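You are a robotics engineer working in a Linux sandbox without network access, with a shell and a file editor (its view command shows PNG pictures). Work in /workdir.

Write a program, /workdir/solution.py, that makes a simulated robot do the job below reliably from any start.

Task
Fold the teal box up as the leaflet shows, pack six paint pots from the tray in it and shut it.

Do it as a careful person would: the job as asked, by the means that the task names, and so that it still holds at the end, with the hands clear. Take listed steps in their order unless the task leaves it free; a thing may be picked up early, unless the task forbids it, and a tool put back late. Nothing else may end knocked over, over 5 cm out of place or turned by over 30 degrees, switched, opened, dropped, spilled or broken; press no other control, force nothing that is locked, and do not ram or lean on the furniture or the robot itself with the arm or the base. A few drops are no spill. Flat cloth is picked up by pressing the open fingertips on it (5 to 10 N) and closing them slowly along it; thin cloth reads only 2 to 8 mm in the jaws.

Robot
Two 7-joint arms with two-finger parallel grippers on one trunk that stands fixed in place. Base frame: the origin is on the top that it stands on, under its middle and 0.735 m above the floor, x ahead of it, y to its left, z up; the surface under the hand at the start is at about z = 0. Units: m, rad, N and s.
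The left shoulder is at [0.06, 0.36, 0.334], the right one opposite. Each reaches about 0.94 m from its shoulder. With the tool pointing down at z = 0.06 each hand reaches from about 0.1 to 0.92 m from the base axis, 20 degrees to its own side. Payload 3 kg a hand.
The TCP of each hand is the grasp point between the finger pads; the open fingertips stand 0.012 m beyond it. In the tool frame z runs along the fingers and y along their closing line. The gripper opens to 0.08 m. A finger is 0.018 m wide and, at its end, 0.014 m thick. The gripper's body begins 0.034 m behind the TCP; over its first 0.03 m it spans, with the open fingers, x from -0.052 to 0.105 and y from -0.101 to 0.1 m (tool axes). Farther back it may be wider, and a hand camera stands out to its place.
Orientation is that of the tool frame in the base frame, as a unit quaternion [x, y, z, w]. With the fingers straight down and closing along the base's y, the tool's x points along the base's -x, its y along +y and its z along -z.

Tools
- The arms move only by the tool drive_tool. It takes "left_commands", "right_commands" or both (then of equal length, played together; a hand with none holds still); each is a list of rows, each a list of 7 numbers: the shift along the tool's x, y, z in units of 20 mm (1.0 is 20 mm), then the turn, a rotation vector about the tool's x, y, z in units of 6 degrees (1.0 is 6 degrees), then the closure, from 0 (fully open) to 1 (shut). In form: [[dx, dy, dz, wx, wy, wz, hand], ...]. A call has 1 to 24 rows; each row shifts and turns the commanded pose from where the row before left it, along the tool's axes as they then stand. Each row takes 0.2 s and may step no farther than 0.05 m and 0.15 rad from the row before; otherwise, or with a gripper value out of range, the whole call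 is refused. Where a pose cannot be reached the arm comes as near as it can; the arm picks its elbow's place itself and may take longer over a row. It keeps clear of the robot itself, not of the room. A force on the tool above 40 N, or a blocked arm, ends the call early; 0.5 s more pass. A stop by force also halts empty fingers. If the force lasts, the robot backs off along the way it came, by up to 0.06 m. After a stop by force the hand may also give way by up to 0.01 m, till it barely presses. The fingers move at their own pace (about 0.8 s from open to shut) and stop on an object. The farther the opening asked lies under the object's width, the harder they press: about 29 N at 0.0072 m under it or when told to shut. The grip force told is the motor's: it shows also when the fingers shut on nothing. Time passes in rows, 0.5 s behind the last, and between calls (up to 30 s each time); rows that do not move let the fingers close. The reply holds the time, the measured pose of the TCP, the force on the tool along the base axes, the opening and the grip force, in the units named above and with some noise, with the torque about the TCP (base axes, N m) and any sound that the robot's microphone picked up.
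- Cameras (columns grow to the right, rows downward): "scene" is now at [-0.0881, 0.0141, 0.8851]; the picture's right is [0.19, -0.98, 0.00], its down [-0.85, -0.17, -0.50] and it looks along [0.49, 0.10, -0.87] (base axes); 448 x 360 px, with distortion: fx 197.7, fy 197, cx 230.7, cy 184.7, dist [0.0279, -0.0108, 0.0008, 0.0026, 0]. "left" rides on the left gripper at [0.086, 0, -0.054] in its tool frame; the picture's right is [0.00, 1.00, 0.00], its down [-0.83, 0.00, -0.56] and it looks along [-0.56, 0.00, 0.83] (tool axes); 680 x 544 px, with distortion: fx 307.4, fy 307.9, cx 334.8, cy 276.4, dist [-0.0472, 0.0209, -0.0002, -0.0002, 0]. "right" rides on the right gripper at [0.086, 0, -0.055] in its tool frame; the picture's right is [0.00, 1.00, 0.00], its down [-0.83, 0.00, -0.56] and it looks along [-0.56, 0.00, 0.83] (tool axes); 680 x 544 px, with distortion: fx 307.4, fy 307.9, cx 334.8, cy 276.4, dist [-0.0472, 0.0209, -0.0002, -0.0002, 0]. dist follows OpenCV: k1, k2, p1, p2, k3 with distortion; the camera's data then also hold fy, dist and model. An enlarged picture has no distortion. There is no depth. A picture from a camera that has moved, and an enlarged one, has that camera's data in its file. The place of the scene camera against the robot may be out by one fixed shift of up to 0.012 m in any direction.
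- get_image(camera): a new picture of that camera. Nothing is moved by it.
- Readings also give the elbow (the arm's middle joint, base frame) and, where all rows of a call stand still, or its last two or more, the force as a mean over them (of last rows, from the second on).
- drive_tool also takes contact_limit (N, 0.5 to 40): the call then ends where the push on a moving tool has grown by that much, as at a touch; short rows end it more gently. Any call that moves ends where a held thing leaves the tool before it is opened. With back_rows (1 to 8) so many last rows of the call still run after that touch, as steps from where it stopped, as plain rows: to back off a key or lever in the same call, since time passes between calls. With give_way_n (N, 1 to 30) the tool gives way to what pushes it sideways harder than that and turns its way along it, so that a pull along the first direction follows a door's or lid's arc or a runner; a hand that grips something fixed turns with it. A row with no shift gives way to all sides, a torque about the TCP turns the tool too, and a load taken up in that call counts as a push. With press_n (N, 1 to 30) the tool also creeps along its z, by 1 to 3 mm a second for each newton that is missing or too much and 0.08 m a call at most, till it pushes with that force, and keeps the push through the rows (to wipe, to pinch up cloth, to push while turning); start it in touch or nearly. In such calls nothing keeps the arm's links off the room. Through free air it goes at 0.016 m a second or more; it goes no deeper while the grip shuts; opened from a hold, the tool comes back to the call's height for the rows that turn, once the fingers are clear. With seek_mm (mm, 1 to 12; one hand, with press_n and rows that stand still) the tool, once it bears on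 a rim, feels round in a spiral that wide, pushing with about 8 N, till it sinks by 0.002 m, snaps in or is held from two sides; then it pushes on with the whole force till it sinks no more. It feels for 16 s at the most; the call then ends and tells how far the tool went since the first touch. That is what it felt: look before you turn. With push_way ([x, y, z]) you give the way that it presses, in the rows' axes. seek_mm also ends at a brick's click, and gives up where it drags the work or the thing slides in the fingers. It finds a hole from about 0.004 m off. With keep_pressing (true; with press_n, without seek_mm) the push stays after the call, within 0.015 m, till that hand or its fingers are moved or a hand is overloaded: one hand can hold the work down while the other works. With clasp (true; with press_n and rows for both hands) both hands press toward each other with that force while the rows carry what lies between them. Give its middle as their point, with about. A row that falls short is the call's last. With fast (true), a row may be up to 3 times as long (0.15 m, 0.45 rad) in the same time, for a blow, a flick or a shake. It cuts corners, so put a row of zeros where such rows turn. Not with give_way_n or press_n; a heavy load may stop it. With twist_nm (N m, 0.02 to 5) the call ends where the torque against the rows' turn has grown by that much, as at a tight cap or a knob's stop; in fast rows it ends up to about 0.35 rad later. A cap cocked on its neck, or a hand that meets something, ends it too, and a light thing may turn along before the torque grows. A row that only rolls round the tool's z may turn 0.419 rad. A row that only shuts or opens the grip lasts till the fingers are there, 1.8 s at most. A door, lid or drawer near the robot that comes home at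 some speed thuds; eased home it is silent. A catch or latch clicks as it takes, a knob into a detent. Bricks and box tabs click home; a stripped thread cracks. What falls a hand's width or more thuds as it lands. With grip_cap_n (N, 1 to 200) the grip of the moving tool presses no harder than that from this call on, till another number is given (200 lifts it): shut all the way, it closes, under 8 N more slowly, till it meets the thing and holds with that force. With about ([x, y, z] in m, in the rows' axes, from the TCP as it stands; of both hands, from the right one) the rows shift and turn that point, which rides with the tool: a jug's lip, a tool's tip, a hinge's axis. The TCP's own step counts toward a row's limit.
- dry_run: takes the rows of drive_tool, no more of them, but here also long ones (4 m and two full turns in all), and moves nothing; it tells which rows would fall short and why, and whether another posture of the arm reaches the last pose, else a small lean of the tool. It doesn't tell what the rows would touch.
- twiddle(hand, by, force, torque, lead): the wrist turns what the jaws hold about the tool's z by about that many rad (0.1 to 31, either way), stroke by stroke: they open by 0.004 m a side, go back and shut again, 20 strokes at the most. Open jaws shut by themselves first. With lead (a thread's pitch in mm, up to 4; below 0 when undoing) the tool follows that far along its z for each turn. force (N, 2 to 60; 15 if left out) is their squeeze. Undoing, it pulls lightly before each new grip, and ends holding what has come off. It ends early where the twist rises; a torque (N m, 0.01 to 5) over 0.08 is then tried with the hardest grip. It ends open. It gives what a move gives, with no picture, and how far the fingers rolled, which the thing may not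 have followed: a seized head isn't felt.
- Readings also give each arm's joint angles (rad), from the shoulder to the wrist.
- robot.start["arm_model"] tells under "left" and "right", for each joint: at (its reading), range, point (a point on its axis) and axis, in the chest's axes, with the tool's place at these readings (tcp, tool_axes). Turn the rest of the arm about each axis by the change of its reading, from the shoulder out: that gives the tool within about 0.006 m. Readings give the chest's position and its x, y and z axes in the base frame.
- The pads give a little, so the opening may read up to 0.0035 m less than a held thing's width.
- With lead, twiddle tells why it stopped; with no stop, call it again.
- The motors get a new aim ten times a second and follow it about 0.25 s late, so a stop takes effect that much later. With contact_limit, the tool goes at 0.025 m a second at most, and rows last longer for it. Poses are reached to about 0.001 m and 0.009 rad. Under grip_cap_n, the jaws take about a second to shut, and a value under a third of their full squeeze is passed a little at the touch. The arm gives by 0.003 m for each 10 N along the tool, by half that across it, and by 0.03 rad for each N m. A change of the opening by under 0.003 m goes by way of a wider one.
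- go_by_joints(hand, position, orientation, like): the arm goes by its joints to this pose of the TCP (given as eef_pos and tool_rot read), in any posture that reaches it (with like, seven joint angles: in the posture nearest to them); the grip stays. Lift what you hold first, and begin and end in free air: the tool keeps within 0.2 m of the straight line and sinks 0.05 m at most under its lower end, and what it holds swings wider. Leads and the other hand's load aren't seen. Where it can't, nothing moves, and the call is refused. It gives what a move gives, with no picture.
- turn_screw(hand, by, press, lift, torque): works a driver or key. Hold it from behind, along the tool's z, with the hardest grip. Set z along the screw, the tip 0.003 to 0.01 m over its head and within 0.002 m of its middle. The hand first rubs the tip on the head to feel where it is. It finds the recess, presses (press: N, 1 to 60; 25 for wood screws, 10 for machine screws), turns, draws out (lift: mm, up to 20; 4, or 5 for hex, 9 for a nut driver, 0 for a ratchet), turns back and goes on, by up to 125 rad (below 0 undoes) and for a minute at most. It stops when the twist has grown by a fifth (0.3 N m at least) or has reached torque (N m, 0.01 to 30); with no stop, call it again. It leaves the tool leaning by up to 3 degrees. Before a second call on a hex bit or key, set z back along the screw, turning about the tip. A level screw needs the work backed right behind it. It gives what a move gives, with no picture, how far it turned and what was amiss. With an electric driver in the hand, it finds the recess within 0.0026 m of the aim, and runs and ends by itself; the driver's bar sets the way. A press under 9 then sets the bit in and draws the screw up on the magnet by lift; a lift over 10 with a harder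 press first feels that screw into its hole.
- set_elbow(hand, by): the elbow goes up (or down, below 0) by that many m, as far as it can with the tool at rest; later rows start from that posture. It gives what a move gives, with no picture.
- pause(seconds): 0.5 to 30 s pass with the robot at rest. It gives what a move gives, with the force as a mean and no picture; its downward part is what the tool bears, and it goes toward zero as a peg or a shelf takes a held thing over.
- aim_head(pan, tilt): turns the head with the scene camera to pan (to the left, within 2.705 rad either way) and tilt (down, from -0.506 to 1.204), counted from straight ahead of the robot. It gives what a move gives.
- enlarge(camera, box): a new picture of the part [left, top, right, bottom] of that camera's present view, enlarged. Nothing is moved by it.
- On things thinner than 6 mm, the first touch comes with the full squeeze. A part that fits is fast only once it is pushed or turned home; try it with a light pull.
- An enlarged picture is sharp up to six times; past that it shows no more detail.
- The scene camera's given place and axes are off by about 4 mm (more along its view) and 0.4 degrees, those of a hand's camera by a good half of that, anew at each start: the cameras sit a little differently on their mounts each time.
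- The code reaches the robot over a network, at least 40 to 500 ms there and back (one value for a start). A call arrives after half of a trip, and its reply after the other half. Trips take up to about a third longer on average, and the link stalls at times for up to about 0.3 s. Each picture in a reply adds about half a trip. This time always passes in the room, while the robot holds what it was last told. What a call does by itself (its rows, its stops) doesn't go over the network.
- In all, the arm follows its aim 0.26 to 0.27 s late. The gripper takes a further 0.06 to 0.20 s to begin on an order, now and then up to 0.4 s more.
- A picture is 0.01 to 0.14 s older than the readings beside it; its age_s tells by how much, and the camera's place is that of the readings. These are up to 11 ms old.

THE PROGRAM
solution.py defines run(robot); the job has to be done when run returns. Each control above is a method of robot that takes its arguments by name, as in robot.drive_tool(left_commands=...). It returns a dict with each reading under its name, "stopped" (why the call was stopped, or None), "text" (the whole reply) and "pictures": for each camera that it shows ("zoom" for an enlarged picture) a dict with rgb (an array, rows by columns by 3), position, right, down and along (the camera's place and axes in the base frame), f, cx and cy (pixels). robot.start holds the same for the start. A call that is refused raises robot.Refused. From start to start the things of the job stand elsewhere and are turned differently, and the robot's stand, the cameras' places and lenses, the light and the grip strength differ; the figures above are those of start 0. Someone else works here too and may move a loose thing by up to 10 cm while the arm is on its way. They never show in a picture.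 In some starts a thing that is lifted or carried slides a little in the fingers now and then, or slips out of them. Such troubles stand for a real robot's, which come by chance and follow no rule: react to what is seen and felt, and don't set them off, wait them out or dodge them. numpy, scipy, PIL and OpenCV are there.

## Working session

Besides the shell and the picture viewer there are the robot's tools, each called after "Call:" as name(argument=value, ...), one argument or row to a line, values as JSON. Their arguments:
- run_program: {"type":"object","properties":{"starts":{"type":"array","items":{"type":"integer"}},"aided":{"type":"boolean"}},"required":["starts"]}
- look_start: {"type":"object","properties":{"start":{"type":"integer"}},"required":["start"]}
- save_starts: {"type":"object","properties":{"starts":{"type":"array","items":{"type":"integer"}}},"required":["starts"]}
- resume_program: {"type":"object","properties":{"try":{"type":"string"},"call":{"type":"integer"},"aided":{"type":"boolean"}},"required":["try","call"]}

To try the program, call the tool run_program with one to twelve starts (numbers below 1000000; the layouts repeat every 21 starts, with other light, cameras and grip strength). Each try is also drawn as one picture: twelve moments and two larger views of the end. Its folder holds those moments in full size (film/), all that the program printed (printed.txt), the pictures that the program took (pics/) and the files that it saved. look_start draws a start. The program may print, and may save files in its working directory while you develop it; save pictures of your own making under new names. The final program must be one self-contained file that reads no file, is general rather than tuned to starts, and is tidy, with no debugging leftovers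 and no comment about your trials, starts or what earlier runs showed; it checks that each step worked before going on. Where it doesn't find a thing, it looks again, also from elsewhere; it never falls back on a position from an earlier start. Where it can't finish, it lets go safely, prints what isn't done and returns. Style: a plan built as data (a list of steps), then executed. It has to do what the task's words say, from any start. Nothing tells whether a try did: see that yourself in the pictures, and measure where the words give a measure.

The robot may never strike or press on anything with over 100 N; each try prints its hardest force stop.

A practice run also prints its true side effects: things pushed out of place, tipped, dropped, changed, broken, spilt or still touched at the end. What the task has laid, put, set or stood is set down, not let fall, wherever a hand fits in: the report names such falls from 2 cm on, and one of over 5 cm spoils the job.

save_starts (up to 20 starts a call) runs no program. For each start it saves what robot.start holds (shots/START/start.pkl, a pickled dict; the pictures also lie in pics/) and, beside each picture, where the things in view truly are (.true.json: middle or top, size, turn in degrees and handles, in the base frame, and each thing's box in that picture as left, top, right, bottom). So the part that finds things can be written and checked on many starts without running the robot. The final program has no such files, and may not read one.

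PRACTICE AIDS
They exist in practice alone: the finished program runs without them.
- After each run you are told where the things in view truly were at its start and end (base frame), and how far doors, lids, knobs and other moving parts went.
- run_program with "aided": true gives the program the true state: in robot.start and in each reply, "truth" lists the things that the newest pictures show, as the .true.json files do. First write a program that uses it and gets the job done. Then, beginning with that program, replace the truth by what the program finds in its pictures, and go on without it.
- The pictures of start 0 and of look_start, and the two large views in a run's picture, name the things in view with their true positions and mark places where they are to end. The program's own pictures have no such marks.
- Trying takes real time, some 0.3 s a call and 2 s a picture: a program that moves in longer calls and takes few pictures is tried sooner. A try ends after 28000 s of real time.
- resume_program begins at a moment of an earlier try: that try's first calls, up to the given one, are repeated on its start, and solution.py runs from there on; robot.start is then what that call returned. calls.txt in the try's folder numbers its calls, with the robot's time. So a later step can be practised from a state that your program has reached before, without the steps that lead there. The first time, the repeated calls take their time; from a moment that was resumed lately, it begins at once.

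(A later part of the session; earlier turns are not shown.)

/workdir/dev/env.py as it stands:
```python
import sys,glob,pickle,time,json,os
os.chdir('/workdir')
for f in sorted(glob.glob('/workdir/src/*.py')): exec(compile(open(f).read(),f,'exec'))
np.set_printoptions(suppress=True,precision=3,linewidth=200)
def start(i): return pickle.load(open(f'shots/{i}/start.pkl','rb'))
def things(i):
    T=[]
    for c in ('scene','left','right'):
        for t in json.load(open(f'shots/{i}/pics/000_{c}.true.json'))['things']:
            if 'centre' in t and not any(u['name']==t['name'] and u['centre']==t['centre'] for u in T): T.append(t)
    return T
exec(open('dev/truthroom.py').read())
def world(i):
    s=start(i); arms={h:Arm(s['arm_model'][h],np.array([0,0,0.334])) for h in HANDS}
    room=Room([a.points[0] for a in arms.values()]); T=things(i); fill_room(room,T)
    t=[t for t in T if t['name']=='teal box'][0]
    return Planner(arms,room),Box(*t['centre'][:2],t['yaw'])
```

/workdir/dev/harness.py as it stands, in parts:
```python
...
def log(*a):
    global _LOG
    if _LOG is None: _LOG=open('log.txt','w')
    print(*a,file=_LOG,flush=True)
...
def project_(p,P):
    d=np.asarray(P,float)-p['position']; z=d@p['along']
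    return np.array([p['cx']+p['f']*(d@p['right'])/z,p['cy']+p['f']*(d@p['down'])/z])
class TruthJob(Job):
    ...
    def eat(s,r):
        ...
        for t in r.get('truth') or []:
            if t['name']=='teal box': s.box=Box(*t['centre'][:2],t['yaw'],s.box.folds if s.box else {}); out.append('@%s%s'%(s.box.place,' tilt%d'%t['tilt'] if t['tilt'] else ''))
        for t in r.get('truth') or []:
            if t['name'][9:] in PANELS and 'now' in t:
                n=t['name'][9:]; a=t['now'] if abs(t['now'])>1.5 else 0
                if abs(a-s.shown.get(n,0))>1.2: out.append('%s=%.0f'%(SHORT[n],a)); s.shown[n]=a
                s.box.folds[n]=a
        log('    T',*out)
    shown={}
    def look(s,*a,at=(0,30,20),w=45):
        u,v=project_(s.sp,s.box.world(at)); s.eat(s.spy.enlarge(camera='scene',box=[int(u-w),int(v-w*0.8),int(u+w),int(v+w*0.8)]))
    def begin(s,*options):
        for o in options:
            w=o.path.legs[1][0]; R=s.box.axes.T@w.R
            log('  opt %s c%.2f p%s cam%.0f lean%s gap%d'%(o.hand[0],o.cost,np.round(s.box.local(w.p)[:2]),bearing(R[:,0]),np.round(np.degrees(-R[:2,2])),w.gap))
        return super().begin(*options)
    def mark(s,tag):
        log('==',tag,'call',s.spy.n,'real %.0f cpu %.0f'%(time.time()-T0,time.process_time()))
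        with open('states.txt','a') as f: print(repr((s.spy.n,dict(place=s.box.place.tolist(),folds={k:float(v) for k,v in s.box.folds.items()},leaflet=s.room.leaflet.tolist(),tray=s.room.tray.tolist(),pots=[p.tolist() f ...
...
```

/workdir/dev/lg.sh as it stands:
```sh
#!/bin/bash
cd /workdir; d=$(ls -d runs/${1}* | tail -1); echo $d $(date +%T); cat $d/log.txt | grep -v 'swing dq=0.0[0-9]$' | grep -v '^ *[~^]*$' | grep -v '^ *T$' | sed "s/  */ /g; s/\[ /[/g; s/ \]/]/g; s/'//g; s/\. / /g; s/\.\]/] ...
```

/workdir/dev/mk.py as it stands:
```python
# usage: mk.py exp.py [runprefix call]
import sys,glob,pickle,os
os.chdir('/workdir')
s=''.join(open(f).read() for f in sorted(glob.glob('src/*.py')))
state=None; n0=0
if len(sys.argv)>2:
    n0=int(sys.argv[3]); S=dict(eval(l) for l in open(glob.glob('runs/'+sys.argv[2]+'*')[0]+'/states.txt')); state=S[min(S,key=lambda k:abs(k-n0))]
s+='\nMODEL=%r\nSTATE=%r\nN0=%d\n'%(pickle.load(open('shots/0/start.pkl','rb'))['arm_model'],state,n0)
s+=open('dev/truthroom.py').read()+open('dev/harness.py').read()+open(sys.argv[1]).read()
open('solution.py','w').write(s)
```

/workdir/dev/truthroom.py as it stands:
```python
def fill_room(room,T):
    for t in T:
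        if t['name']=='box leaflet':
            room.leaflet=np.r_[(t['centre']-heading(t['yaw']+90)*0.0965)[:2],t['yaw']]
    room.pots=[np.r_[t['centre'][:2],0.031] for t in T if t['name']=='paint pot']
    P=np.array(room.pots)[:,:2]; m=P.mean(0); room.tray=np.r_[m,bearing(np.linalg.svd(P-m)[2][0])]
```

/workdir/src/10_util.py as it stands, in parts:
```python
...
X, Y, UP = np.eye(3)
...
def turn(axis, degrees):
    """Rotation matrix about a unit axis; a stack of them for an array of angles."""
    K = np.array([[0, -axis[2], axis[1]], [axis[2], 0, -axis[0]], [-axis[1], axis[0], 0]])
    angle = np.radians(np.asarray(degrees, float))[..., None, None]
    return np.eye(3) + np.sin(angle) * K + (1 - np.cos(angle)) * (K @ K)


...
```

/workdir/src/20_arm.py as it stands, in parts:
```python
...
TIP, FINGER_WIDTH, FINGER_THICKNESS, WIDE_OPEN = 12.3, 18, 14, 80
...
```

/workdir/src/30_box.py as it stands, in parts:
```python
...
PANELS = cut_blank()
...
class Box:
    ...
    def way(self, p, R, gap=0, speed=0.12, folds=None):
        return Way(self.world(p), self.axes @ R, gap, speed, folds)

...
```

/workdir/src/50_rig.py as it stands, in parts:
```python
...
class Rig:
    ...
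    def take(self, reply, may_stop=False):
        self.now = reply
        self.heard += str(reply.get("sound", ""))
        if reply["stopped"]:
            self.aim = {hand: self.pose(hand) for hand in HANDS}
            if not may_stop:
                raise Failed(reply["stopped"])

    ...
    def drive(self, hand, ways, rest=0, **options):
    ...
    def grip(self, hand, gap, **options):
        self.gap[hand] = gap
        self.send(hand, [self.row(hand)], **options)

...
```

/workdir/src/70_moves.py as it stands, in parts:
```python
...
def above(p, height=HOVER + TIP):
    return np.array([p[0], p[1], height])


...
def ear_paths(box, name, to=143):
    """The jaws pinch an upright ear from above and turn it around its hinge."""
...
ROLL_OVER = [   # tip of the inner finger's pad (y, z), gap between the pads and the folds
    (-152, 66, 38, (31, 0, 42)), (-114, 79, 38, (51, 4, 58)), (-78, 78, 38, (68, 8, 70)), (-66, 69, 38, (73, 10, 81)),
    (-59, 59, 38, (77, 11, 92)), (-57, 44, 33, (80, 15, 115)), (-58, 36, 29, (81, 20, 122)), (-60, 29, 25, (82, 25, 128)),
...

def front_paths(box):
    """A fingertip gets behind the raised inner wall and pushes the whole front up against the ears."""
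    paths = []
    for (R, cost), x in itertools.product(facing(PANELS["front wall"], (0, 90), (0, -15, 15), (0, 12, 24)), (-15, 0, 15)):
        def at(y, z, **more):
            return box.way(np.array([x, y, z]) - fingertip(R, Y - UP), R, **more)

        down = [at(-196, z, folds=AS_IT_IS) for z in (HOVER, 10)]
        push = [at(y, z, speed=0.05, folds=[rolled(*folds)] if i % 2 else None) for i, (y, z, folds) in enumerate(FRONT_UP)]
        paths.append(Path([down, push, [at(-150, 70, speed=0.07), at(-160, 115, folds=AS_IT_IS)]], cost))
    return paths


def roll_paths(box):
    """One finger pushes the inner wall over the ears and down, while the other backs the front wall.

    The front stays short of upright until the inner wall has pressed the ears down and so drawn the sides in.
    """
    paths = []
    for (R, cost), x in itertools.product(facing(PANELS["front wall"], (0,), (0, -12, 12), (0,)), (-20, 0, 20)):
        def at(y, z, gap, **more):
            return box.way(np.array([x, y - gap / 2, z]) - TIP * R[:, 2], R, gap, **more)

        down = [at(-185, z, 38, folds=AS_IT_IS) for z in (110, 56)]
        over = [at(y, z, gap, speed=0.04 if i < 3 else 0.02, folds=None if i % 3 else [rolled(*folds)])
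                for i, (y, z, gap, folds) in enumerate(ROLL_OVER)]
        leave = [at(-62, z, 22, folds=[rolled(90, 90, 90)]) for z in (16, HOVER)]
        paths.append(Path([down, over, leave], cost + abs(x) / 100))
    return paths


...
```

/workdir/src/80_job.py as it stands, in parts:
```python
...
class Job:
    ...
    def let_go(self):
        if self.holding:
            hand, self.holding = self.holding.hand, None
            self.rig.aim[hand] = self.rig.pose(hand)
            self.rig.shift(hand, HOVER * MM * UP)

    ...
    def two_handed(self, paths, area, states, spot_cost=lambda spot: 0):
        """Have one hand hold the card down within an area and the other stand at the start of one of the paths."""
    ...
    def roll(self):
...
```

Call:
resume_program(
  try="031_start11",
  call=215,
  aided=true,
)

```text
start 11: the program ran to its end; ended at 446 s after 16 calls; force stops 0; side effects: paint box inner is still touched; paint box lid is still touched; picture: runs/032_start11/film.png
truly, at the start (base frame, m): teal box middle [0.196, 0.149, 0.002], turned -61.0 degrees; paint pot middle [0.165, -0.119, 0.018], turned -57.0 degrees; teal box inside top [0.197, 0.15, 0.003], turned -61.0 degrees; paint pot middle [0.257, -0.151, 0.018], turned -55.0 degrees; paint pot middle [0.101, -0.149, 0.018], turned -85.0 degrees; paint pot middle [0.13, -0.21, 0.018], turned -71.0 degrees; paint pot middle [0.193, -0.181, 0.018], turned -83.0 degrees; paint pot middle [0.228, -0.09, 0.018], turned -69.0 degrees; folded blue t-shirt middle [0.326, -0.467, 0.031], turned -89.0 degrees; folded green t-shirt middle [0.328, -0.463, 0.01], turned -91.0 degrees; box leaflet middle [0.641, 0.166, 0.133], turned -101.0 degrees; teal box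 right lid wing middle [0.421, 0.161, 0.002], turned to 0.0 degrees (shut 90.0, open 0.0); teal box right back ear middle [0.338, 0.103, 0.002], turned to 0.0 degrees (shut 90.0, open 0.0)
truly, at the end (base frame, m): teal box middle [0.355, 0.202, 0.002], turned -2.0 degrees; paint pot middle [0.165, -0.119, 0.018], turned -57.0 degrees; paint pot middle [0.257, -0.151, 0.018], turned -55.0 degrees; paint pot middle [0.101, -0.149, 0.018], turned -85.0 degrees; paint pot middle [0.13, -0.21, 0.018], turned -71.0 degrees; paint pot middle [0.193, -0.181, 0.018], turned -83.0 degrees; paint pot middle [0.228, -0.09, 0.018], turned -69.0 degrees; teal box wall top middle [0.352, 0.131, 0.056], turned to 8.6 degrees (shut 90.0, open 0.0); teal box right lid wing middle [0.462, 0.401, 0.002], turned to 0.3 degrees (shut 90.0, open 0.0); teal box inner wall middle [0.353, 0.157, 0.059], turned to 76.3 degrees (shut 90.0, open 0.0); teal box front wall middle [0.352, 0.128, 0.027], turned to 94.8 degrees (shut 90.0, open 0.0); teal box right front ear middle [0.415, 0.137, 0.032], turned to 111.4 degrees (shut 90.0, open 0.0); teal box left front ear middle [0.288, 0.144, 0.032], turned to 114.6 degrees (shut 90.0, open 0.0); teal box lid middle [0.363, 0.401, 0.001], turned to 0.0 degrees (shut 90.0, open 0.0); teal box right side middle [0.444, 0.199, 0.027], turned to 77.2 degrees (shut 90.0, open 0.0); teal box left side middle [0.265, 0.206, 0.027], turned to 76.7 degrees (shut 90.0, open 0.0)
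truly, parts that move: teal box right lid wing turns from 90 (shut) to 0 (open) degrees: 0 at the start, 0 to 0.3 on the way, 0.3 at the end; teal box right back ear turns from 90 (shut) to 0 (open) degrees: 0 at the start, -0.7 to 142.6 on the way, 74.8 at the end; teal box right front ear turns from 90 (shut) to 0 (open) degrees: 75.2 at the start, 75.1 to 111.4 on the way, 111.4 at the end; teal box lid flap turns from 90 (shut) to 0 (open) degrees: 0.3 at the start, 0.3 to 0.3 on the way, 0.3 at the end; teal box lid turns from 90 (shut) to 0 (open) degrees: 0 at the start, -0.1 to 0.1 on the way, 0 at the end; teal box front wall turns from 90 (shut) to 0 (open) degrees: 0.1 at the start, -0.3 to 94.8 on the way, 94.8 at the end; teal box left front ear turns from 90 (shut) to 0 (open) degrees: 75 at the start, 74.8 to 114.6 on the way, 114.6 at the end; teal box right side turns from 90 (shut) to 0 (open) degrees: 68.4 at the start, 68.4 to 90.2 on the way, 77.2 at the end
```

```bash
cd /workdir && dev/lg.sh
```

```text
runs/032_start11 18:27:39
 opt l c0.13 p[97 199] cam84 lean[-7 -6] gap80
 opt r c0.22 p[0 -171] cam0 lean[-0 -0] gap38
220 t430 r [-0.1 -203.8 122.2] F [0 0.2 -0.3] M o38.2 h0
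221 t432 l [97.1 198.6 25.1] F [0.6 0.2 0.9] M o80.0 h-0
222 t433 l [97.4 198.6 19.4] F [0.2 0.2 15.2] M o79.7 h0
223 t435 r [-0.5 -203.9 68.4] F [1 0.8 0.2] M o38.2 h25
224 t438 r [-0.3 -133.5 92] F [-0.6 -1.4 -0.4] M o37.7 h25
225 t440 r [-0.3 -98.1 91.2] F [-0.1 -1.8 1.1] M o38.0 h25
 T @[0.355 0.202 -2] IW=67 WT=7 FW=71 RFE=83 LFE=82 RBE=75
227 t442 r [-0.4 -85.5 83.4] F [-1.5 -0.7 3.7] M o37.8 h25
 T @[0.355 0.202 -2] IW=74 WT=8 FW=79 RFE=86 LFE=89
229 t444 r [-0.1 -75 77.5] F [-2.6 2 10.7] M o38.5 h25
 T @[0.355 0.202 -2] FW=88 RFE=100 LFE=103
231 t446 r [-0 -65.4 71.5] F [-4.9 6.7 29.4] M o34.4 h24
ig.drive(hand, [way], rest=2); self.look()
 File "solution.py", line 432, in drive
 self.send(hand, rows + [self.row(hand)] * rest, **options)
 File "solution.py", line 421, in send
 self.check_aim(hand)
 File "solution.py", line 463, in check_aim
 raise Failed(f"the {hand} hand fell short of its aim")
<run_path>.Failed: the right hand fell short of its aim
```

```bash
cd /workdir
cat > dev/x.py <<'E'
def main(j):
    name='right back ear'; panel=PANELS[name]; j.box.folds[name]=0
    paths=ear_paths(j.box,name); paths=[paths[0],paths[3]]
    hand,(down,fold,back,leave)=j.two_handed(paths,((-66,-120),(66,258)),[{name:a} for a in range(0,151,30)])
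    R0=j.box.axes.T@down[0].R; box=j.box
    def at(a,gap,h=28):
        R=turn(UP,a); return box.way(above(panel.hinge+46*R@panel.out,h)+TIP*UP,R@R0,gap)
    j.rig.drive(hand,[at(a,40,85) for a in (25,50,75)]+[at(75,40)]); cur=[75]
    def go(*A):
        for a in A:
            j.rig.drive(hand,[at(b,0) for b in np.linspace(cur[0],a,int(abs(a-cur[0])/6.5)+2)[1:]]); cur[0]=a
    def test(tag,A,wait=0):
        j.rig.grip(hand,0); go(*A)
        if wait: j.rig.take(j.spy.pause(seconds=wait))
        go(84); j.rig.grip(hand,36); j.look(); log('REST',tag,j.box.folds[name])
    test('again',[143]); test('hold',[143],20); test('small',[143,115]*3+[143]); test('mid',[143,75]*3+[143]); test('big',[10,143]); test('again',[143])
E
python3 dev/mk.py dev/x.py 031 215
```

```text
(no output)
```

Call:
resume_program(
  try="031_start11",
  call=215,
  aided=true,
)

```text
start 11: the program ran to its end; ended at 541 s after 54 calls; force stops 0; side effects: paint box lid is still touched; picture: runs/033_start11/film.png
truly, at the start (base frame, m): teal box middle [0.196, 0.149, 0.002], turned -61.0 degrees; paint pot middle [0.165, -0.119, 0.018], turned -57.0 degrees; teal box inside top [0.197, 0.15, 0.003], turned -61.0 degrees; paint pot middle [0.257, -0.151, 0.018], turned -55.0 degrees; paint pot middle [0.101, -0.149, 0.018], turned -85.0 degrees; paint pot middle [0.13, -0.21, 0.018], turned -71.0 degrees; paint pot middle [0.193, -0.181, 0.018], turned -83.0 degrees; paint pot middle [0.228, -0.09, 0.018], turned -69.0 degrees; folded blue t-shirt middle [0.326, -0.467, 0.031], turned -89.0 degrees; folded green t-shirt middle [0.328, -0.463, 0.01], turned -91.0 degrees; box leaflet middle [0.641, 0.166, 0.133], turned -101.0 degrees; teal box right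 lid wing middle [0.421, 0.161, 0.002], turned to 0.0 degrees (shut 90.0, open 0.0); teal box right back ear middle [0.338, 0.103, 0.002], turned to 0.0 degrees (shut 90.0, open 0.0)
truly, at the end (base frame, m): teal box middle [0.356, 0.201, 0.002], turned -2.0 degrees; paint pot middle [0.165, -0.119, 0.018], turned -57.0 degrees; teal box inside top [0.356, 0.202, 0.003], turned -2.0 degrees; paint pot middle [0.257, -0.151, 0.018], turned -55.0 degrees; paint pot middle [0.101, -0.149, 0.018], turned -85.0 degrees; paint pot middle [0.13, -0.21, 0.018], turned -71.0 degrees; paint pot middle [0.193, -0.181, 0.018], turned -83.0 degrees; paint pot middle [0.228, -0.09, 0.018], turned -69.0 degrees; teal box right back ear middle [0.42, 0.278, 0.032], turned to 76.3 degrees (shut 90.0, open 0.0); teal box left lid wing middle [0.264, 0.407, 0.002], turned to 1.3 degrees (shut 90.0, open 0.0); teal box back wall middle [0.36, 0.303, 0.002], turned to -1.1 degrees (shut 90.0, open 0.0); teal box lid middle [0.363, 0.4, 0.001], turned to 0.8 degrees (shut 90.0, open 0.0); teal box lid flap middle [0.366, 0.492, 0.002], turned to 0.3 degrees (shut 90.0, open 0.0); teal box right side middle [0.444, 0.197, 0.027], turned to 79.5 degrees (shut 90.0, open 0.0); teal box left back ear middle [0.294, 0.284, 0.034], turned to 74.5 degrees (shut 90.0, open 0.0); teal box right lid wing middle [0.462, 0.399, 0.002], turned to 0.2 degrees (shut 90.0, open 0.0)
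truly, parts that move: teal box right lid wing turns from 90 (shut) to 0 (open) degrees: 0 at the start, 0 to 0.3 on the way, 0.2 at the end; teal box right back ear turns from 90 (shut) to 0 (open) degrees: 0 at the start, 0 to 76.3 on the way, 76.3 at the end; teal box left back ear turns from 90 (shut) to 0 (open) degrees: 74.7 at the start, 74.5 to 74.7 on the way, 74.5 at the end; teal box inner wall turns from 90 (shut) to 0 (open) degrees: 42.2 at the start, 42.2 to 42.2 on the way, 42.2 at the end; teal box back wall turns from 90 (shut) to 0 (open) degrees: 0 at the start, -12.7 to 11 on the way, -1.1 at the end; teal box wall top turns from 90 (shut) to 0 (open) degrees: 1.4 at the start, 1.4 to 1.4 on the way, 1.4 at the end; teal box left side turns from 90 (shut) to 0 (open) degrees: 73.6 at the start, 73.6 to 73.6 on the way, 73.6 at the end; teal box front wall turns from 90 (shut) to 0 (open) degrees: 29.8 at the start, 21.7 to 29.8 on the way, 23.6 at the end
```

```bash
cd /workdir && dev/lg.sh | grep -v '^[0-9]'
```

```text
runs/033_start11 18:40:27
 opt l c0.55 p[-60 223] cam154 lean[-15 12] gap0
 opt r c0.27 p[79 119] cam-84 lean[-0 -0] gap0
 T @[0.355 0.202 -2] RS=75 LBE=75 LS=74
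REST again 0
 T @[0.354 0.202 -2]
REST hold 0
 T @[0.353 0.202 -3] RS=77
REST small 0
 T @[0.354 0.202 -2]
REST mid 0
 T @[0.356 0.201 -2] RS=80
REST big 0
 T @[0.356 0.201 -2]
REST again 0
```

```bash
cd /workdir && dev/lg.sh | sed -n '8,26p;44,62p'; ls runs | head -22 | tr '\n' ' '; grep -l -i 'repeat\|for k in\|range(3)' dev/e*.py
```

```text
224 t432 l [-60.2 222.7 17.1] F [1.4 1.2 18.5] M o0.1 h0
225 t436 r [39.4 85.8 39.8] F [0.2 -0.5 -0.7] M o40.1 h25
226 t437 r [38.8 85.8 41.2] F [-0.2 0.9 1.5] M o2.8 h26
227 t440 r [56.1 35.7 40.1] F [-3 -2.7 2.3] M o2.3 h26
228 t443 r [38 78.2 41.1] F [-2.6 1 1.4] M o2.3 h26
229 t444 r [39.1 77.8 40.7] F [-0.2 0.2 0.4] M o35.4 h26
 T @[0.355 0.202 -2] RS=75 LBE=75 LS=74
REST again 0
231 t446 r [38.9 78.3 41.1] F [0.1 0.8 0.4] M o2.8 h26
232 t449 r [56.7 36.2 41.4] F [0.8 -0.8 1.5] M o2.8 h26
234 t472 r [37.9 77.6 40.2] F [0.1 2.8 1.9] M o2.8 h26
235 t473 r [38.5 77.2 40.2] F [-0.2 0.7 0.4] M o35.7 h25
 T @[0.354 0.202 -2]
REST hold 0
237 t475 r [39.4 77.6 40.4] F [0.2 0.5 0.4] M o2.5 h26
238 t478 r [57 35.8 41.1] F [1.2 2.2 -0.1] M o2.5 h26
239 t479 r [43.1 52.7 40.2] F [0.8 1.6 0.1] M o2.5 h26
240 t481 r [56.8 35.7 40.7] F [0.9 0.9 2.6] M o2.5 h26
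241 t483 r [42.2 52.8 40.9] F [2.6 0.6 0.5] M o2.5 h25
 T @[0.354 0.202 -2]
REST mid 0
259 t519 r [39.2 77.1 40.8] F [0.2 0.8 0.2] M o2.4 h26
260 t522 r [73 117.3 40.2] F [-2.5 6.3 -1] M o2.5 h25
261 t527 r [56.9 33.1 40.1] F [-1.3 -0.5 -1.9] M o2.5 h26
262 t530 r [37.2 77.2 39.9] F [-1.7 5 -2.9] M o2.5 h27
263 t532 r [37.3 77.3 40.3] F [0.1 -0 -0.4] M o35.5 h26
 T @[0.356 0.201 -2] RS=80
REST big 0
265 t533 r [35.2 78.3 39.8] F [0.1 0.3 0.2] M o2.3 h26
266 t536 r [54.2 33.5 39.9] F [-0.8 -3.2 1.3] M o2.3 h25
267 t539 r [34.2 77.1 40.9] F [-2.3 4.2 -0.1] M o2.7 h25
268 t541 r [34.3 77.3 41.2] F [0 0.5 0] M o35.3 h26
 T @[0.356 0.201 -2]
REST again 0
002_start1 003_start0 004_start2 005_start2 006_start2 007_start2 008_start2 009_start14 010_start14 011_start14 012_start14 013_start14 014_start14 015_start14 016_start15 017_start14 018_start14 019_start14 020_start11 021_start11 022_start11 023_start11 dev/e4.py
```

```bash
cd /workdir && for r in 012 013 014 015; do echo "## $r"; tail -22 runs/$r*/solution.py | grep -n -i 'sweep\|for ' | head -8; grep -i 'side' runs/$r*/log.txt | cut -c1-130 | head -22; done 2>/dev/null | head -90
```

```text
## 012
4:    for k in range(3):
9:    for k in range(3):
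14:    for d in (3,1,-0.5,-2):
16:    for a in (4,8,15,25,35,45):
21:    for i in range(3):
  T  {'back wall': 0.1, 'right side': 0.1, 'right front ear': 0.2, 'right back ear': 0.2, 'left back ear': 0.2, 'lid': -0.1, 'left
  T  {'back wall': 0.1, 'right side': 0.1, 'right front ear': 0.2, 'right back ear': 0.2, 'left back ear': 0.2, 'lid': -0.1, 'left
  T  {'back wall': 0.1, 'right side': 0.1, 'right front ear': 0.2, 'right back ear': 0.2, 'left back ear': 0.2, 'lid': -0.1, 'left
  T  {'back wall': 0.1, 'right side': 0.1, 'right front ear': 0.2, 'right back ear': 0.2, 'left back ear': 0.2, 'lid': -0.1, 'left
  T  {'back wall': 0.1, 'right side': 3.4, 'right front ear': 0.2, 'right back ear': 0.2, 'left back ear': 0.2, 'lid': -0.1, 'left
  T  {'back wall': 0.1, 'right side': 6.7, 'right front ear': 0.2, 'right back ear': 0.2, 'left back ear': 0.2, 'lid': -0.1, 'left
  T  {'back wall': 0.1, 'right side': 0.1, 'right front ear': 0.2, 'right back ear': 0.2, 'left back ear': 0.2, 'lid': -0.1, 'left
  T  {'back wall': 0.1, 'right side': 0.1, 'right front ear': 0.2, 'right back ear': 0.2, 'left back ear': 0.2, 'lid': -0.1, 'left
  T  {'back wall': 0.1, 'right side': 0.1, 'right front ear': 0.2, 'right back ear': 0.2, 'left back ear': 0.2, 'lid': -0.1, 'left
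  T  {'back wall': 0.1, 'right side': 0.1, 'right front ear': 0.2, 'right back ear': 0.2, 'left back ear': 0.2, 'lid': -0.1, 'left
  T b {'back wall': 0.1, 'right side': 0.1, 'right front ear': 0.2, 'right back ear': 0.2, 'left back ear': 0.2, 'lid': -0.1, 'lef
  T cam {'back wall': 0.1, 'right side': 0.1, 'right front ear': 0.2, 'right back ear': 0.2, 'left back ear': 0.2, 'lid': -0.1, 'l
  T  {'back wall': 0.1, 'right side': 0.1, 'right front ear': 0.2, 'right back ear': 0.2, 'left back ear': 0.2, 'lid': -0.1, 'left
  T wait {'back wall': 0.1, 'right side': 0.1, 'right front ear': 0.2, 'right back ear': 0.2, 'left back ear': 0.2, 'lid': -0.1, '
  T wait {'back wall': 0.1, 'right side': 0.1, 'right front ear': 0.2, 'right back ear': 0.2, 'left back ear': 0.2, 'lid': -0.1, '
  T wait {'back wall': 0.1, 'right side': 0.1, 'right front ear': 0.2, 'right back ear': 0.2, 'left back ear': 0.2, 'lid': -0.1, '
## 013
1:        log('  T',tag,{t['name'][9:]:t['now'] for t in T if 'teal' in t['name'] and 'now' in t},[(t['centre'],t['yaw'],t['tilt']) for t in T if t['name']=='teal box'])
14:    g.move('right',[arc(a,46,0.9) for a in range(5,51,5)],step=0.01); g.st('lift 50',['right']); g.tr('')
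19:    g.move('right',[arc(2,50,0.9)]+[arc(a,44,0.9) for a in range(5,41,5)],step=0.01); g.st('lift 40',['right']); g.tr('')
20:    for a in (50,60,70,80,90,80,70,60,50,40,30):
  T  {'back wall': 0.1, 'right side': 2.8, 'right front ear': 0.2, 'right back ear': 0.2, 'left back ear': 0.2, 'lid': -0.1, 'left
  T  {'back wall': 0.1, 'right side': 2.8, 'right front ear': 0.2, 'right back ear': 0.2, 'left back ear': 0.2, 'lid': -0.1, 'left
  T released {'back wall': 0.1, 'right side': 2.8, 'right front ear': 0.2, 'right back ear': 0.2, 'left back ear': 0.2, 'lid': -0.
  T b {'back wall': 0.1, 'right side': 2.8, 'right front ear': 0.2, 'right back ear': 0.2, 'left back ear': 0.2, 'lid': -0.1, 'lef
  T wait {'back wall': 0.1, 'right side': 2.8, 'right front ear': 0.2, 'right back ear': 0.2, 'left back ear': 0.2, 'lid': -0.1, '
  T  {'back wall': 0.1, 'right side': 32.0, 'right front ear': 0.2, 'right back ear': 0.2, 'left back ear': 0.2, 'lid': -0.1, 'lef
  T  {'back wall': 0.1, 'right side': 10.1, 'right front ear': 0.2, 'right back ear': 0.2, 'left back ear': 0.2, 'lid': -0.1, 'lef
  T  {'back wall': 0.1, 'right side': 10.1, 'right front ear': 0.2, 'right back ear': 0.2, 'left back ear': 0.2, 'lid': -0.1, 'lef
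  T  {'back wall': 0.1, 'right side': 10.1, 'right front ear': 0.2, 'right back ear': 0.2, 'left back ear': 0.2, 'lid': -0.1, 'lef
  T  {'back wall': 0.1, 'right side': 10.1, 'right front ear': 0.2, 'right back ear': 0.2, 'left back ear': 0.2, 'front wall': -0.
  T  {'back wall': 0.1, 'right side': 10.1, 'right front ear': 0.2, 'right back ear': 0.2, 'left back ear': 0.2, 'front wall': -0.
  T  {'back wall': 0.1, 'right side': 10.1, 'right front ear': 0.2, 'right back ear': 0.2, 'left back ear': 0.2, 'lid': -0.1, 'fro
  T  {'back wall': 0.1, 'right side': 10.1, 'right front ear': 0.2, 'right back ear': 0.2, 'left back ear': 0.2, 'lid': -0.1, 'lef
  T  {'back wall': 0.1, 'right side': 10.1, 'right front ear': 0.2, 'right back ear': 0.2, 'left back ear': 0.2, 'lid': -0.1, 'lef
  T  {'back wall': 0.1, 'right side': 10.1, 'right front ear': 0.2, 'right back ear': 0.2, 'left back ear': 0.2, 'lid': -0.1, 'lef
  T  {'back wall': 0.1, 'right side': 10.1, 'right front ear': 0.2, 'right back ear': 0.2, 'left back ear': 0.2, 'lid': -0.1, 'lef
  T  {'back wall': 0.1, 'right side': 10.1, 'right front ear': 0.2, 'right back ear': 0.2, 'left back ear': 0.2, 'lid': -0.1, 'lef
  T b {'back wall': 0.1, 'right side': 10.1, 'right front ear': 0.2, 'right back ear': 0.2, 'left back ear': 0.2, 'lid': -0.1, 'le
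  T cam {'back wall': 0.1, 'right side': 10.1, 'right front ear': 0.2, 'right back ear': 0.2, 'left back ear': 0.2, 'lid': -0.1, '
## 014
1:        log('  T',tag,{t['name'][9:]:t['now'] for t in T if 'teal' in t['name'] and 'now' in t},[(t['centre'],t['yaw'],t['tilt']) for t in T if t['name']=='teal box'])
16:    g.move('right',[tip(131,8)]+[arc(a,r) for a,r in ((14,46),(20,45),(25,44),(30,43),(35,42))],step=0.004); g.st('lift',['right']); g.tr('')
17:    for a in (45,15,60,25,75,90,40,105,120,60,135,70):
21:    for i in range(2):
  T  {'back wall': 4.0, 'right side': 18.4, 'right front ear': 0.2, 'lid': 0.2, 'right back ear': 2.7, 'left back ear': 3.7, 'righ
  T  {'back wall': 5.3, 'right side': 20.5, 'right front ear': 0.2, 'lid': 0.3, 'right back ear': 4.0, 'left back ear': 5.0, 'righ
  T  {'back wall': 0.0, 'right side': 11.8, 'right front ear': 0.1, 'lid': -0.0, 'right back ear': 0.9, 'left back ear': 0.8, 'rig
  T  {'back wall': 0.0, 'right side': 11.8, 'right front ear': 0.1, 'lid': -0.0, 'right back ear': 0.9, 'left back ear': 0.8, 'rig
  T  {'back wall': 0.0, 'right side': 11.8, 'right front ear': 0.1, 'lid': -0.0, 'right back ear': 0.9, 'left back ear': 0.8, 'rig
  T  {'back wall': 0.0, 'right side': 11.8, 'right front ear': 0.1, 'lid': -0.0, 'right back ear': 0.8, 'left back ear': 0.8, 'rig
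  T  {'back wall': 0.0, 'right side': 11.8, 'right front ear': 0.1, 'lid': -0.0, 'right back ear': 0.8, 'left back ear': 0.8, 'rig
  T  {'back wall': 0.0, 'right side': 11.8, 'right front ear': 0.1, 'lid': -0.0, 'right back ear': 0.8, 'left back ear': 0.8, 'rig
  T  {'back wall': 0.0, 'right side': 11.8, 'right front ear': 0.1, 'lid': -0.0, 'right back ear': 0.8, 'left back ear': 0.8, 'rig
  T  {'back wall': 0.0, 'right side': 11.8, 'right front ear': 0.1, 'lid': -0.0, 'right back ear': 0.8, 'left back ear': 0.8, 'rig
  T  {'back wall': 0.0, 'right side': 11.8, 'right front ear': 0.1, 'lid': -0.0, 'right back ear': 0.8, 'left back ear': 0.7, 'fro
  T  {'back wall': 0.0, 'right side': 11.8, 'right front ear': 0.1, 'lid': -0.0, 'right back ear': 0.8, 'left back ear': 0.7, 'fro
  T  {'back wall': 0.0, 'right side': 11.8, 'right front ear': 0.1, 'lid': -0.0, 'right back ear': 0.8, 'left back ear': 0.7, 'rig
  T  {'back wall': 0.0, 'right side': 11.8, 'right front ear': 0.1, 'lid': -0.0, 'right back ear': 0.8, 'left back ear': 0.7, 'rig
  T  {'back wall': 0.0, 'right side': 11.8, 'right front ear': 0.1, 'lid': -0.0, 'right back ear': 0.8, 'front wall': 0.1, 'left b
  T  {'back wall': 0.0, 'right side': 11.8, 'right front ear': 0.1, 'lid': -0.0, 'right back ear': 0.8, 'left back ear': 0.7, 'rig
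  T  {'back wall': 0.0, 'right side': 11.8, 'right front ear': 0.1, 'lid': -0.0, 'right back ear': 0.8, 'left back ear': 0.7, 'rig
  T b {'back wall': 0.0, 'lid': -0.0, 'right back ear': 0.8, 'right side': 11.8, 'left back ear': 0.7, 'right front ear': 0.1, 'ri
  T wait {'back wall': 0.0, 'lid': -0.0, 'right back ear': 0.8, 'right side': 11.8, 'left back ear': 0.7, 'right front ear': 0.1, 
  T wait {'back wall': 0.0, 'lid': -0.0, 'right back ear': 0.8, 'right side': 11.7, 'left back ear': 0.7, 'right front ear': 0.1, 
## 015
1:        log('  T',tag,{t['name'][9:]:t['now'] for t in T if 'teal' in t['name'] and 'now' in t},[(t['centre'],t['yaw'],t['tilt']) for t in T if t['name']=='teal box'])
16:    g.move('right',[tip(131,8)]+[arc(a,r) for a,r in ((14,46),(20,45),(25,44),(30,43),(35,42))],step=0.004); g.st('lift',['right']); g.tr('')
17:    for a in (45,15,60,25,75,90,40,105,120,60,135,70):
21:    for i in range(1):
  T  {'back wall': 0.0, 'right side': 33.7, 'right front ear': 0.2, 'lid': 0.2, 'right back ear': 0.2, 'left back ear': 0.2, 'left
  T  {'back wall': 0.0, 'right side': 43.3, 'right front ear': 0.2, 'lid': 0.2, 'right back ear': 0.2, 'left back ear': 0.2, 'left
  T  {'back wall': 0.0, 'right side': 20.7, 'right front ear': 0.2, 'lid': 0.2, 'right back ear': 0.2, 'left back ear': 0.2, 'left
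  T  {'back wall': 0.1, 'right side': 56.5, 'right front ear': 0.2, 'lid': 0.2, 'right back ear': 0.2, 'left back ear': 0.4, 'left
  T  {'back wall': 0.0, 'right side': 29.4, 'right front ear': 0.1, 'lid': 0.2, 'right back ear': 0.2, 'left back ear': 0.4, 'left
  T  {'back wall': 0.3, 'right side': 68.5, 'right front ear': 0.1, 'right back ear': 0.2, 'lid': 0.2, 'left back ear': 0.4, 'fron
  T  {'back wall': 0.0, 'right side': 82.6, 'right front ear': 0.1, 'right back ear': 0.2, 'lid': 0.2, 'left back ear': 0.4, 'fron
  T  {'back wall': 0.0, 'right side': 41.5, 'right front ear': 0.1, 'lid': 0.2, 'right back ear': 0.2, 'left back ear': 0.6, 'left
  T  {'back wall': 0.1, 'right side': 96.9, 'right front ear': 0.1, 'right back ear': 0.2, 'lid': 0.2, 'left back ear': 0.6, 'fron
  T  {'back wall': 0.0, 'right side': 113.2, 'right front ear': 0.1, 'right back ear': 0.2, 'lid': 0.2, 'left back ear': 0.6, 'fro
  T  {'back wall': 0.0, 'right side': 58.6, 'right front ear': 0.1, 'lid': 0.2, 'right back ear': 0.2, 'left back ear': 1.0, 'left
  T  {'back wall': 0.0, 'right side': 128.1, 'right front ear': 0.1, 'right back ear': 0.2, 'lid': 0.2, 'front wall': -0.0, 'left 
  T  {'back wall': -0.0, 'right side': 67.5, 'right front ear': 0.1, 'right back ear': 0.2, 'lid': 0.3, 'left back ear': 1.0, 'lef
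  T b {'back wall': -0.0, 'right back ear': 0.2, 'lid': 0.3, 'left back ear': 1.0, 'right side': 67.5, 'right front ear': 0.1, 'le
```

```bash
cd /workdir && for r in 017; do tail -14 runs/$r*/solution.py | cut -c1-220; sed -E "s/\{.*'right side': ([0-9.-]+).*/RS=\1/" runs/$r*/log.txt | cut -c1-100 | sed 's/  */ /g' | head -44; done
```

```text
    RE=B@frame([0,0,-1],[0,-1,0]); o=56; gr=1-o/80; z=12.3+7
    log(robot.dry_run(right_commands=[[0,0,0,0,0,15,1]])['text'])
    g.move('right',[(W([150,-115,80]),RE,gr),(W([150,-113,z]),RE,gr)])
    def A(th,r=40):
        t=np.radians(th); u=np.array([-np.sin(t),-np.cos(t)]); n=np.array([-np.cos(t),np.sin(t)])
        h=(18 if th<90 else 7)*abs(np.cos(t))+9*np.sin(t)
        c=np.array([84,-73.2])+r*u-(h+1.6)*n
        return (W([c[0]+7+o/2,c[1],z]),RE,gr)
    for ths in ((0,10,20,30),(45,60),(75,90),(105,120,130)):
        g.move('right',[A(t) for t in ths]+[A(ths[-1])]*2,step=0.008); g.st('ear %d'%ths[-1],['right']); g.tr('')
    g.move('right',[(W([79.7,-42,z]),RE,gr)],step=0.008); g.tr('')
    g.move('right',[(W([79.7,-42,z]),RE,1-11.7/80)]*3); g.st('pinch',['right']); g.look('b',at=(60,0,0),w=38)
    g.move('right',[(W([79.7,-42,z]),RE,gr)]); g.move('right',[A(t) for t in (130,115,100,85,70)],step=0.012)
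    g.move('right',[(g.cmd['right'][0]+[0,0,0.07],RE)]); g.look('b',at=(60,0,0),w=38); g.look(cam='right')
start t=143.9 l p=[ -1. 104.8 15. ] F=[-8. 0.5 26.6] o=0.0 r p=[186.8 -40.9 66.9] F=[-0.1 -0.6 
 >> right hand out of reach, approached as far as the arm can: row 10 (row 10: the arm would meet t
SHORT right 0.013 t=148.6 l p=[ -1. 104.7 15. ] F=[-7.4 -0.3 26.2] o=0.0 r p=[ 66.2 -42.6 44.5] F
[0.005, 0.712, 0.981, 2.419, -1.164, 0.635, -0.188]
Traceback (most recent call last):
 File "solution.py", line 109, in run
 try: main(robot)
 ~~~~^^^^^^^
 File "solution.py", line 121, in main
 g.move('right',[arc(b,39) for b in np.r_[np.arange(60,a,10),a,a,a]],step=0.008); g.st('at %d'%a,
 ~~~~~~^^^^^^^^^^^^^^^^^^^^^^^^^^^^^^^^^^^^^^^^^^^^^^^^^^^^^^^^^^^^^^^^^^^^^^^^^
 File "solution.py", line 73, in move
 if e>0.012: s.st('SHORT %s %.3f'%(h,e)); log(s.now[h+'_joint angles']); assert 0
 ^
AssertionError
```

```bash
cd /workdir && for r in 018; do grep -n "at %d" -B2 -A2 runs/$r*/solution.py | cut -c1-200; sed -E "s/\{.*'right side': ([0-9.-]+).*/RS=\1/; s/l p=.*r p=/r p=/" runs/$r*/log.txt | sed 's/  */ /g' | cut -c1-80 | head -36; done
```

```text
121-    g.move('right',[tip(150,50),arc(45,41)])
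122-    for a in (150,160,168,175):
123:        g.move('right',[arc(b,39) for b in np.r_[np.arange(60,a,10),a,a,a]],step=0.008); g.st('at %d'%a,['right']); g.tr('')
124-        g.move('right',[arc(b,39) for b in np.r_[np.arange(a-15,60,-15),60,60,60]],step=0.012); g.tr('rest')
125-    g.move('right',[arc(45,41),tip(140,70)]); g.look('b',at=(60,0,0),w=38)
start t=143.9 r p=[186.8 -40.9 66.9] F=[-0.1 -0.6 0.1] o=0.0
kp t=148.1 r p=[186.7 -40.9 66.8] F=[-0.1 -0.2 0.1] o=0.0
None
at 150 t=153.1 r p=[ 59.4 -43.4 39.7] F=[11.5 -1.3 17.1] o=0.0
 T RS=142.3
 T rest RS=75.2
at 160 t=158.7 r p=[ 57.9 -43.4 37.6] F=[18.5 -5.9 28.7] o=0.0
 T RS=144.9
 T rest RS=79.9
STOP stopped in row 13 (right hand): the force on the tool passed its limit at 4
at 168 t=164.4 r p=[ 56.6 -42.7 37.6] F=[0.8 1.7 9.1] o=0.0
 T RS=143.2
 T rest RS=81.3
at 175 t=170.8 r p=[ 55. -46. 18.9] F=[ 0.5 0.2 -0. ] o=0.0
 T RS=90.6
 T rest RS=81.3
 T b RS=81.3
every row is in reach
ear 30 t=181.9 r p=[ 121.5 -119.3 18.6] F=[ 0.1 0.3 -0. ] o=55.3
 T RS=81.3
ear 60 t=183.8 r p=[ 96.5 -109.7 19. ] F=[-0.3 0. -0.1] o=55.3
 T RS=81.3
ear 90 t=185.7 r p=[ 81.7 -83.6 19.3] F=[-0.1 -0.5 -0.1] o=55.5
 T RS=86.8
ear 130 t=187.8 r p=[ 83. -57.3 19. ] F=[0.5 0. 0.6] o=55.5
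 T RS=87.6
 T RS=88.9
pinch t=190.7 r p=[ 82.6 -42.6 19.8] F=[-0.1 0.2 -0.1] o=12.0
 T b RS=81.3
 T b RS=81.3
 T RS=81.3
```

```bash
cd /workdir && python3 - <<'E'
p='src/70_moves.py'; s=open(p).read()
a=s.index('    (-152, 66, 38'); b=s.index('def front_paths')
s=s[:a]+'''    (-152, 66, 31, (31, 0, 42)), (-116, 80, 31, (51, 4, 58)), (-90, 78, 31, (60, 8, 70)), (-79, 66, 31, (63, 10, 87)),
    (-75, 56, 31, (65, 12, 103)), (-72, 47, 27, (70, 15, 120)), (-70, 37, 23.5, (75, 20, 135)), (-66, 24, 20, (82, 40, 128)),
    (-66, 16, 16.5, (88, 60, 115)), (-66, 16, 13, (90, 80, 97))]


'''+s[b:]
s=s.replace('at(-185, z, 38,','at(-185, z, 31,')
open(p,'w').write(s)
p='dev/harness.py'; s=open(p).read()
s=s.replace('''        u,v=project_(s.sp''','''        for c in s.cams: s.eat(s.spy.get_image(camera=c))
        u,v=project_(s.sp''').replace("    shown={}","    shown={}; cams=()")
open(p,'w').write(s)
E
cat > dev/x.py <<'E'
_hp=hold_paths
def hold_paths(box,*a,**k):
    return [p for p in _hp(box,*a,count=5000) if (box.axes.T@p.legs[0][0].R)[1,0]>0.9]
def main(j):
    j.cams=('left',)
    j.roll(); j.let_go(); j.mark('rolled')
E
python3 dev/mock.py dev/x.py 11 031 215 2>&1 | tail -4 && python3 dev/mk.py dev/x.py 031 215
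```

```text
 l c0.11 p[100. 234.] cam98 lean[-9.  0.] gap80  r c0.04 p[  -0. -168.] cam180 lean[-0. -0.] gap31 
== rolled t=39 calls 22 cpu 2 [ 0.355  0.202 -2.   ]
```

Call:
resume_program(
  try="031_start11",
  call=215,
  aided=true,
)

```text
start 11: the program ran to its end; ended at 442 s after 19 calls; force stops 0; side effects: paint box inner is still touched; paint box lid is still touched; picture: runs/034_start11/film.png
truly, at the start (base frame, m): teal box middle [0.196, 0.149, 0.002], turned -61.0 degrees; paint pot middle [0.165, -0.119, 0.018], turned -57.0 degrees; teal box inside top [0.197, 0.15, 0.003], turned -61.0 degrees; paint pot middle [0.257, -0.151, 0.018], turned -55.0 degrees; paint pot middle [0.101, -0.149, 0.018], turned -85.0 degrees; paint pot middle [0.13, -0.21, 0.018], turned -71.0 degrees; paint pot middle [0.193, -0.181, 0.018], turned -83.0 degrees; paint pot middle [0.228, -0.09, 0.018], turned -69.0 degrees; folded blue t-shirt middle [0.326, -0.467, 0.031], turned -89.0 degrees; folded green t-shirt middle [0.328, -0.463, 0.01], turned -91.0 degrees; box leaflet middle [0.641, 0.166, 0.133], turned -101.0 degrees; teal box right lid wing middle [0.421, 0.161, 0.002], turned to 0.0 degrees (shut 90.0, open 0.0); teal box right back ear middle [0.338, 0.103, 0.002], turned to 0.0 degrees (shut 90.0, open 0.0)
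truly, at the end (base frame, m): teal box middle [0.355, 0.202, 0.002], turned -2.0 degrees; paint pot middle [0.165, -0.119, 0.018], turned -57.0 degrees; teal box inside top [0.355, 0.204, 0.003], turned -2.0 degrees; paint pot middle [0.257, -0.151, 0.018], turned -55.0 degrees; paint pot middle [0.101, -0.149, 0.018], turned -85.0 degrees; paint pot middle [0.13, -0.21, 0.018], turned -71.0 degrees; paint pot middle [0.193, -0.181, 0.018], turned -83.0 degrees; paint pot middle [0.228, -0.09, 0.018], turned -69.0 degrees; teal box wall top middle [0.351, 0.116, 0.055], turned to 9.5 degrees (shut 90.0, open 0.0); teal box inner wall middle [0.352, 0.142, 0.061], turned to 84.5 degrees (shut 90.0, open 0.0); teal box right lid wing middle [0.462, 0.401, 0.002], turned to 0.3 degrees (shut 90.0, open 0.0); teal box front wall middle [0.352, 0.121, 0.027], turned to 79.7 degrees (shut 90.0, open 0.0); teal box left front ear middle [0.288, 0.139, 0.034], turned to 104.6 degrees (shut 90.0, open 0.0); teal box lid middle [0.363, 0.401, 0.001], turned to 0.0 degrees (shut 90.0, open 0.0); teal box lid flap middle [0.366, 0.494, 0.002], turned to 0.3 degrees (shut 90.0, open 0.0); teal box right side middle [0.446, 0.199, 0.026], turned to 74.7 degrees (shut 90.0, open 0.0)
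truly, parts that move: teal box right lid wing turns from 90 (shut) to 0 (open) degrees: 0 at the start, 0 to 0.3 on the way, 0.3 at the end; teal box right back ear turns from 90 (shut) to 0 (open) degrees: 0 at the start, 0 to 0 on the way, 0 at the end; teal box left back ear turns from 90 (shut) to 0 (open) degrees: 74.7 at the start, 74.7 to 74.7 on the way, 74.7 at the end; teal box inner wall turns from 90 (shut) to 0 (open) degrees: 42.2 at the start, 42.2 to 84.5 on the way, 84.5 at the end; teal box back wall turns from 90 (shut) to 0 (open) degrees: 0 at the start, -0.1 to 0 on the way, -0 at the end; teal box wall top turns from 90 (shut) to 0 (open) degrees: 1.4 at the start, 1.4 to 10.3 on the way, 9.5 at the end; teal box left side turns from 90 (shut) to 0 (open) degrees: 73.6 at the start, 73.6 to 73.6 on the way, 73.6 at the end; teal box front wall turns from 90 (shut) to 0 (open) degrees: 29.8 at the start, 29.8 to 79.7 on the way, 79.7 at the end
```

```bash
cd /workdir && dev/lg.sh | tail -n +8
```

```text
224 t433 r [-0.7 -131.9 92.4] F [0.6 -1.7 -1] M o30.9 h26
225 t435 r [-0.3 -106.4 91.5] F [0.4 -1.2 1.3] M o30.8 h25
 T @[0.355 0.202 -2] IW=68 WT=7 FW=62 RFE=80 LFE=79
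 T @[0.355 0.202 -2]
228 t438 r [-0.4 -94.4 80.6] F [-2.1 -1.4 5.6] M o30.9 h24
 T @[0.355 0.202 -2] IW=83 WT=10 FW=66 RFE=81 LFE=84
 T @[0.355 0.202 -2]
231 t440 r [-0.5 -86.9 77.1] F [-2.5 1.6 16.3] M o31.3 h24
 T @[0.355 0.202 -2] FW=73 RFE=91 LFE=93
 T @[0.355 0.202 -2]
234 t442 r [-0.4 -77.6 74] F [-6.8 4.7 28.3] M o27.9 h24
ig.drive(hand, [way], rest=2); self.look()
 File "solution.py", line 432, in drive
 self.send(hand, rows + [self.row(hand)] * rest, **options)
 File "solution.py", line 421, in send
 self.check_aim(hand)
 File "solution.py", line 463, in check_aim
 raise Failed(f"the {hand} hand fell short of its aim")
<run_path>.Failed: the right hand fell short of its aim
```

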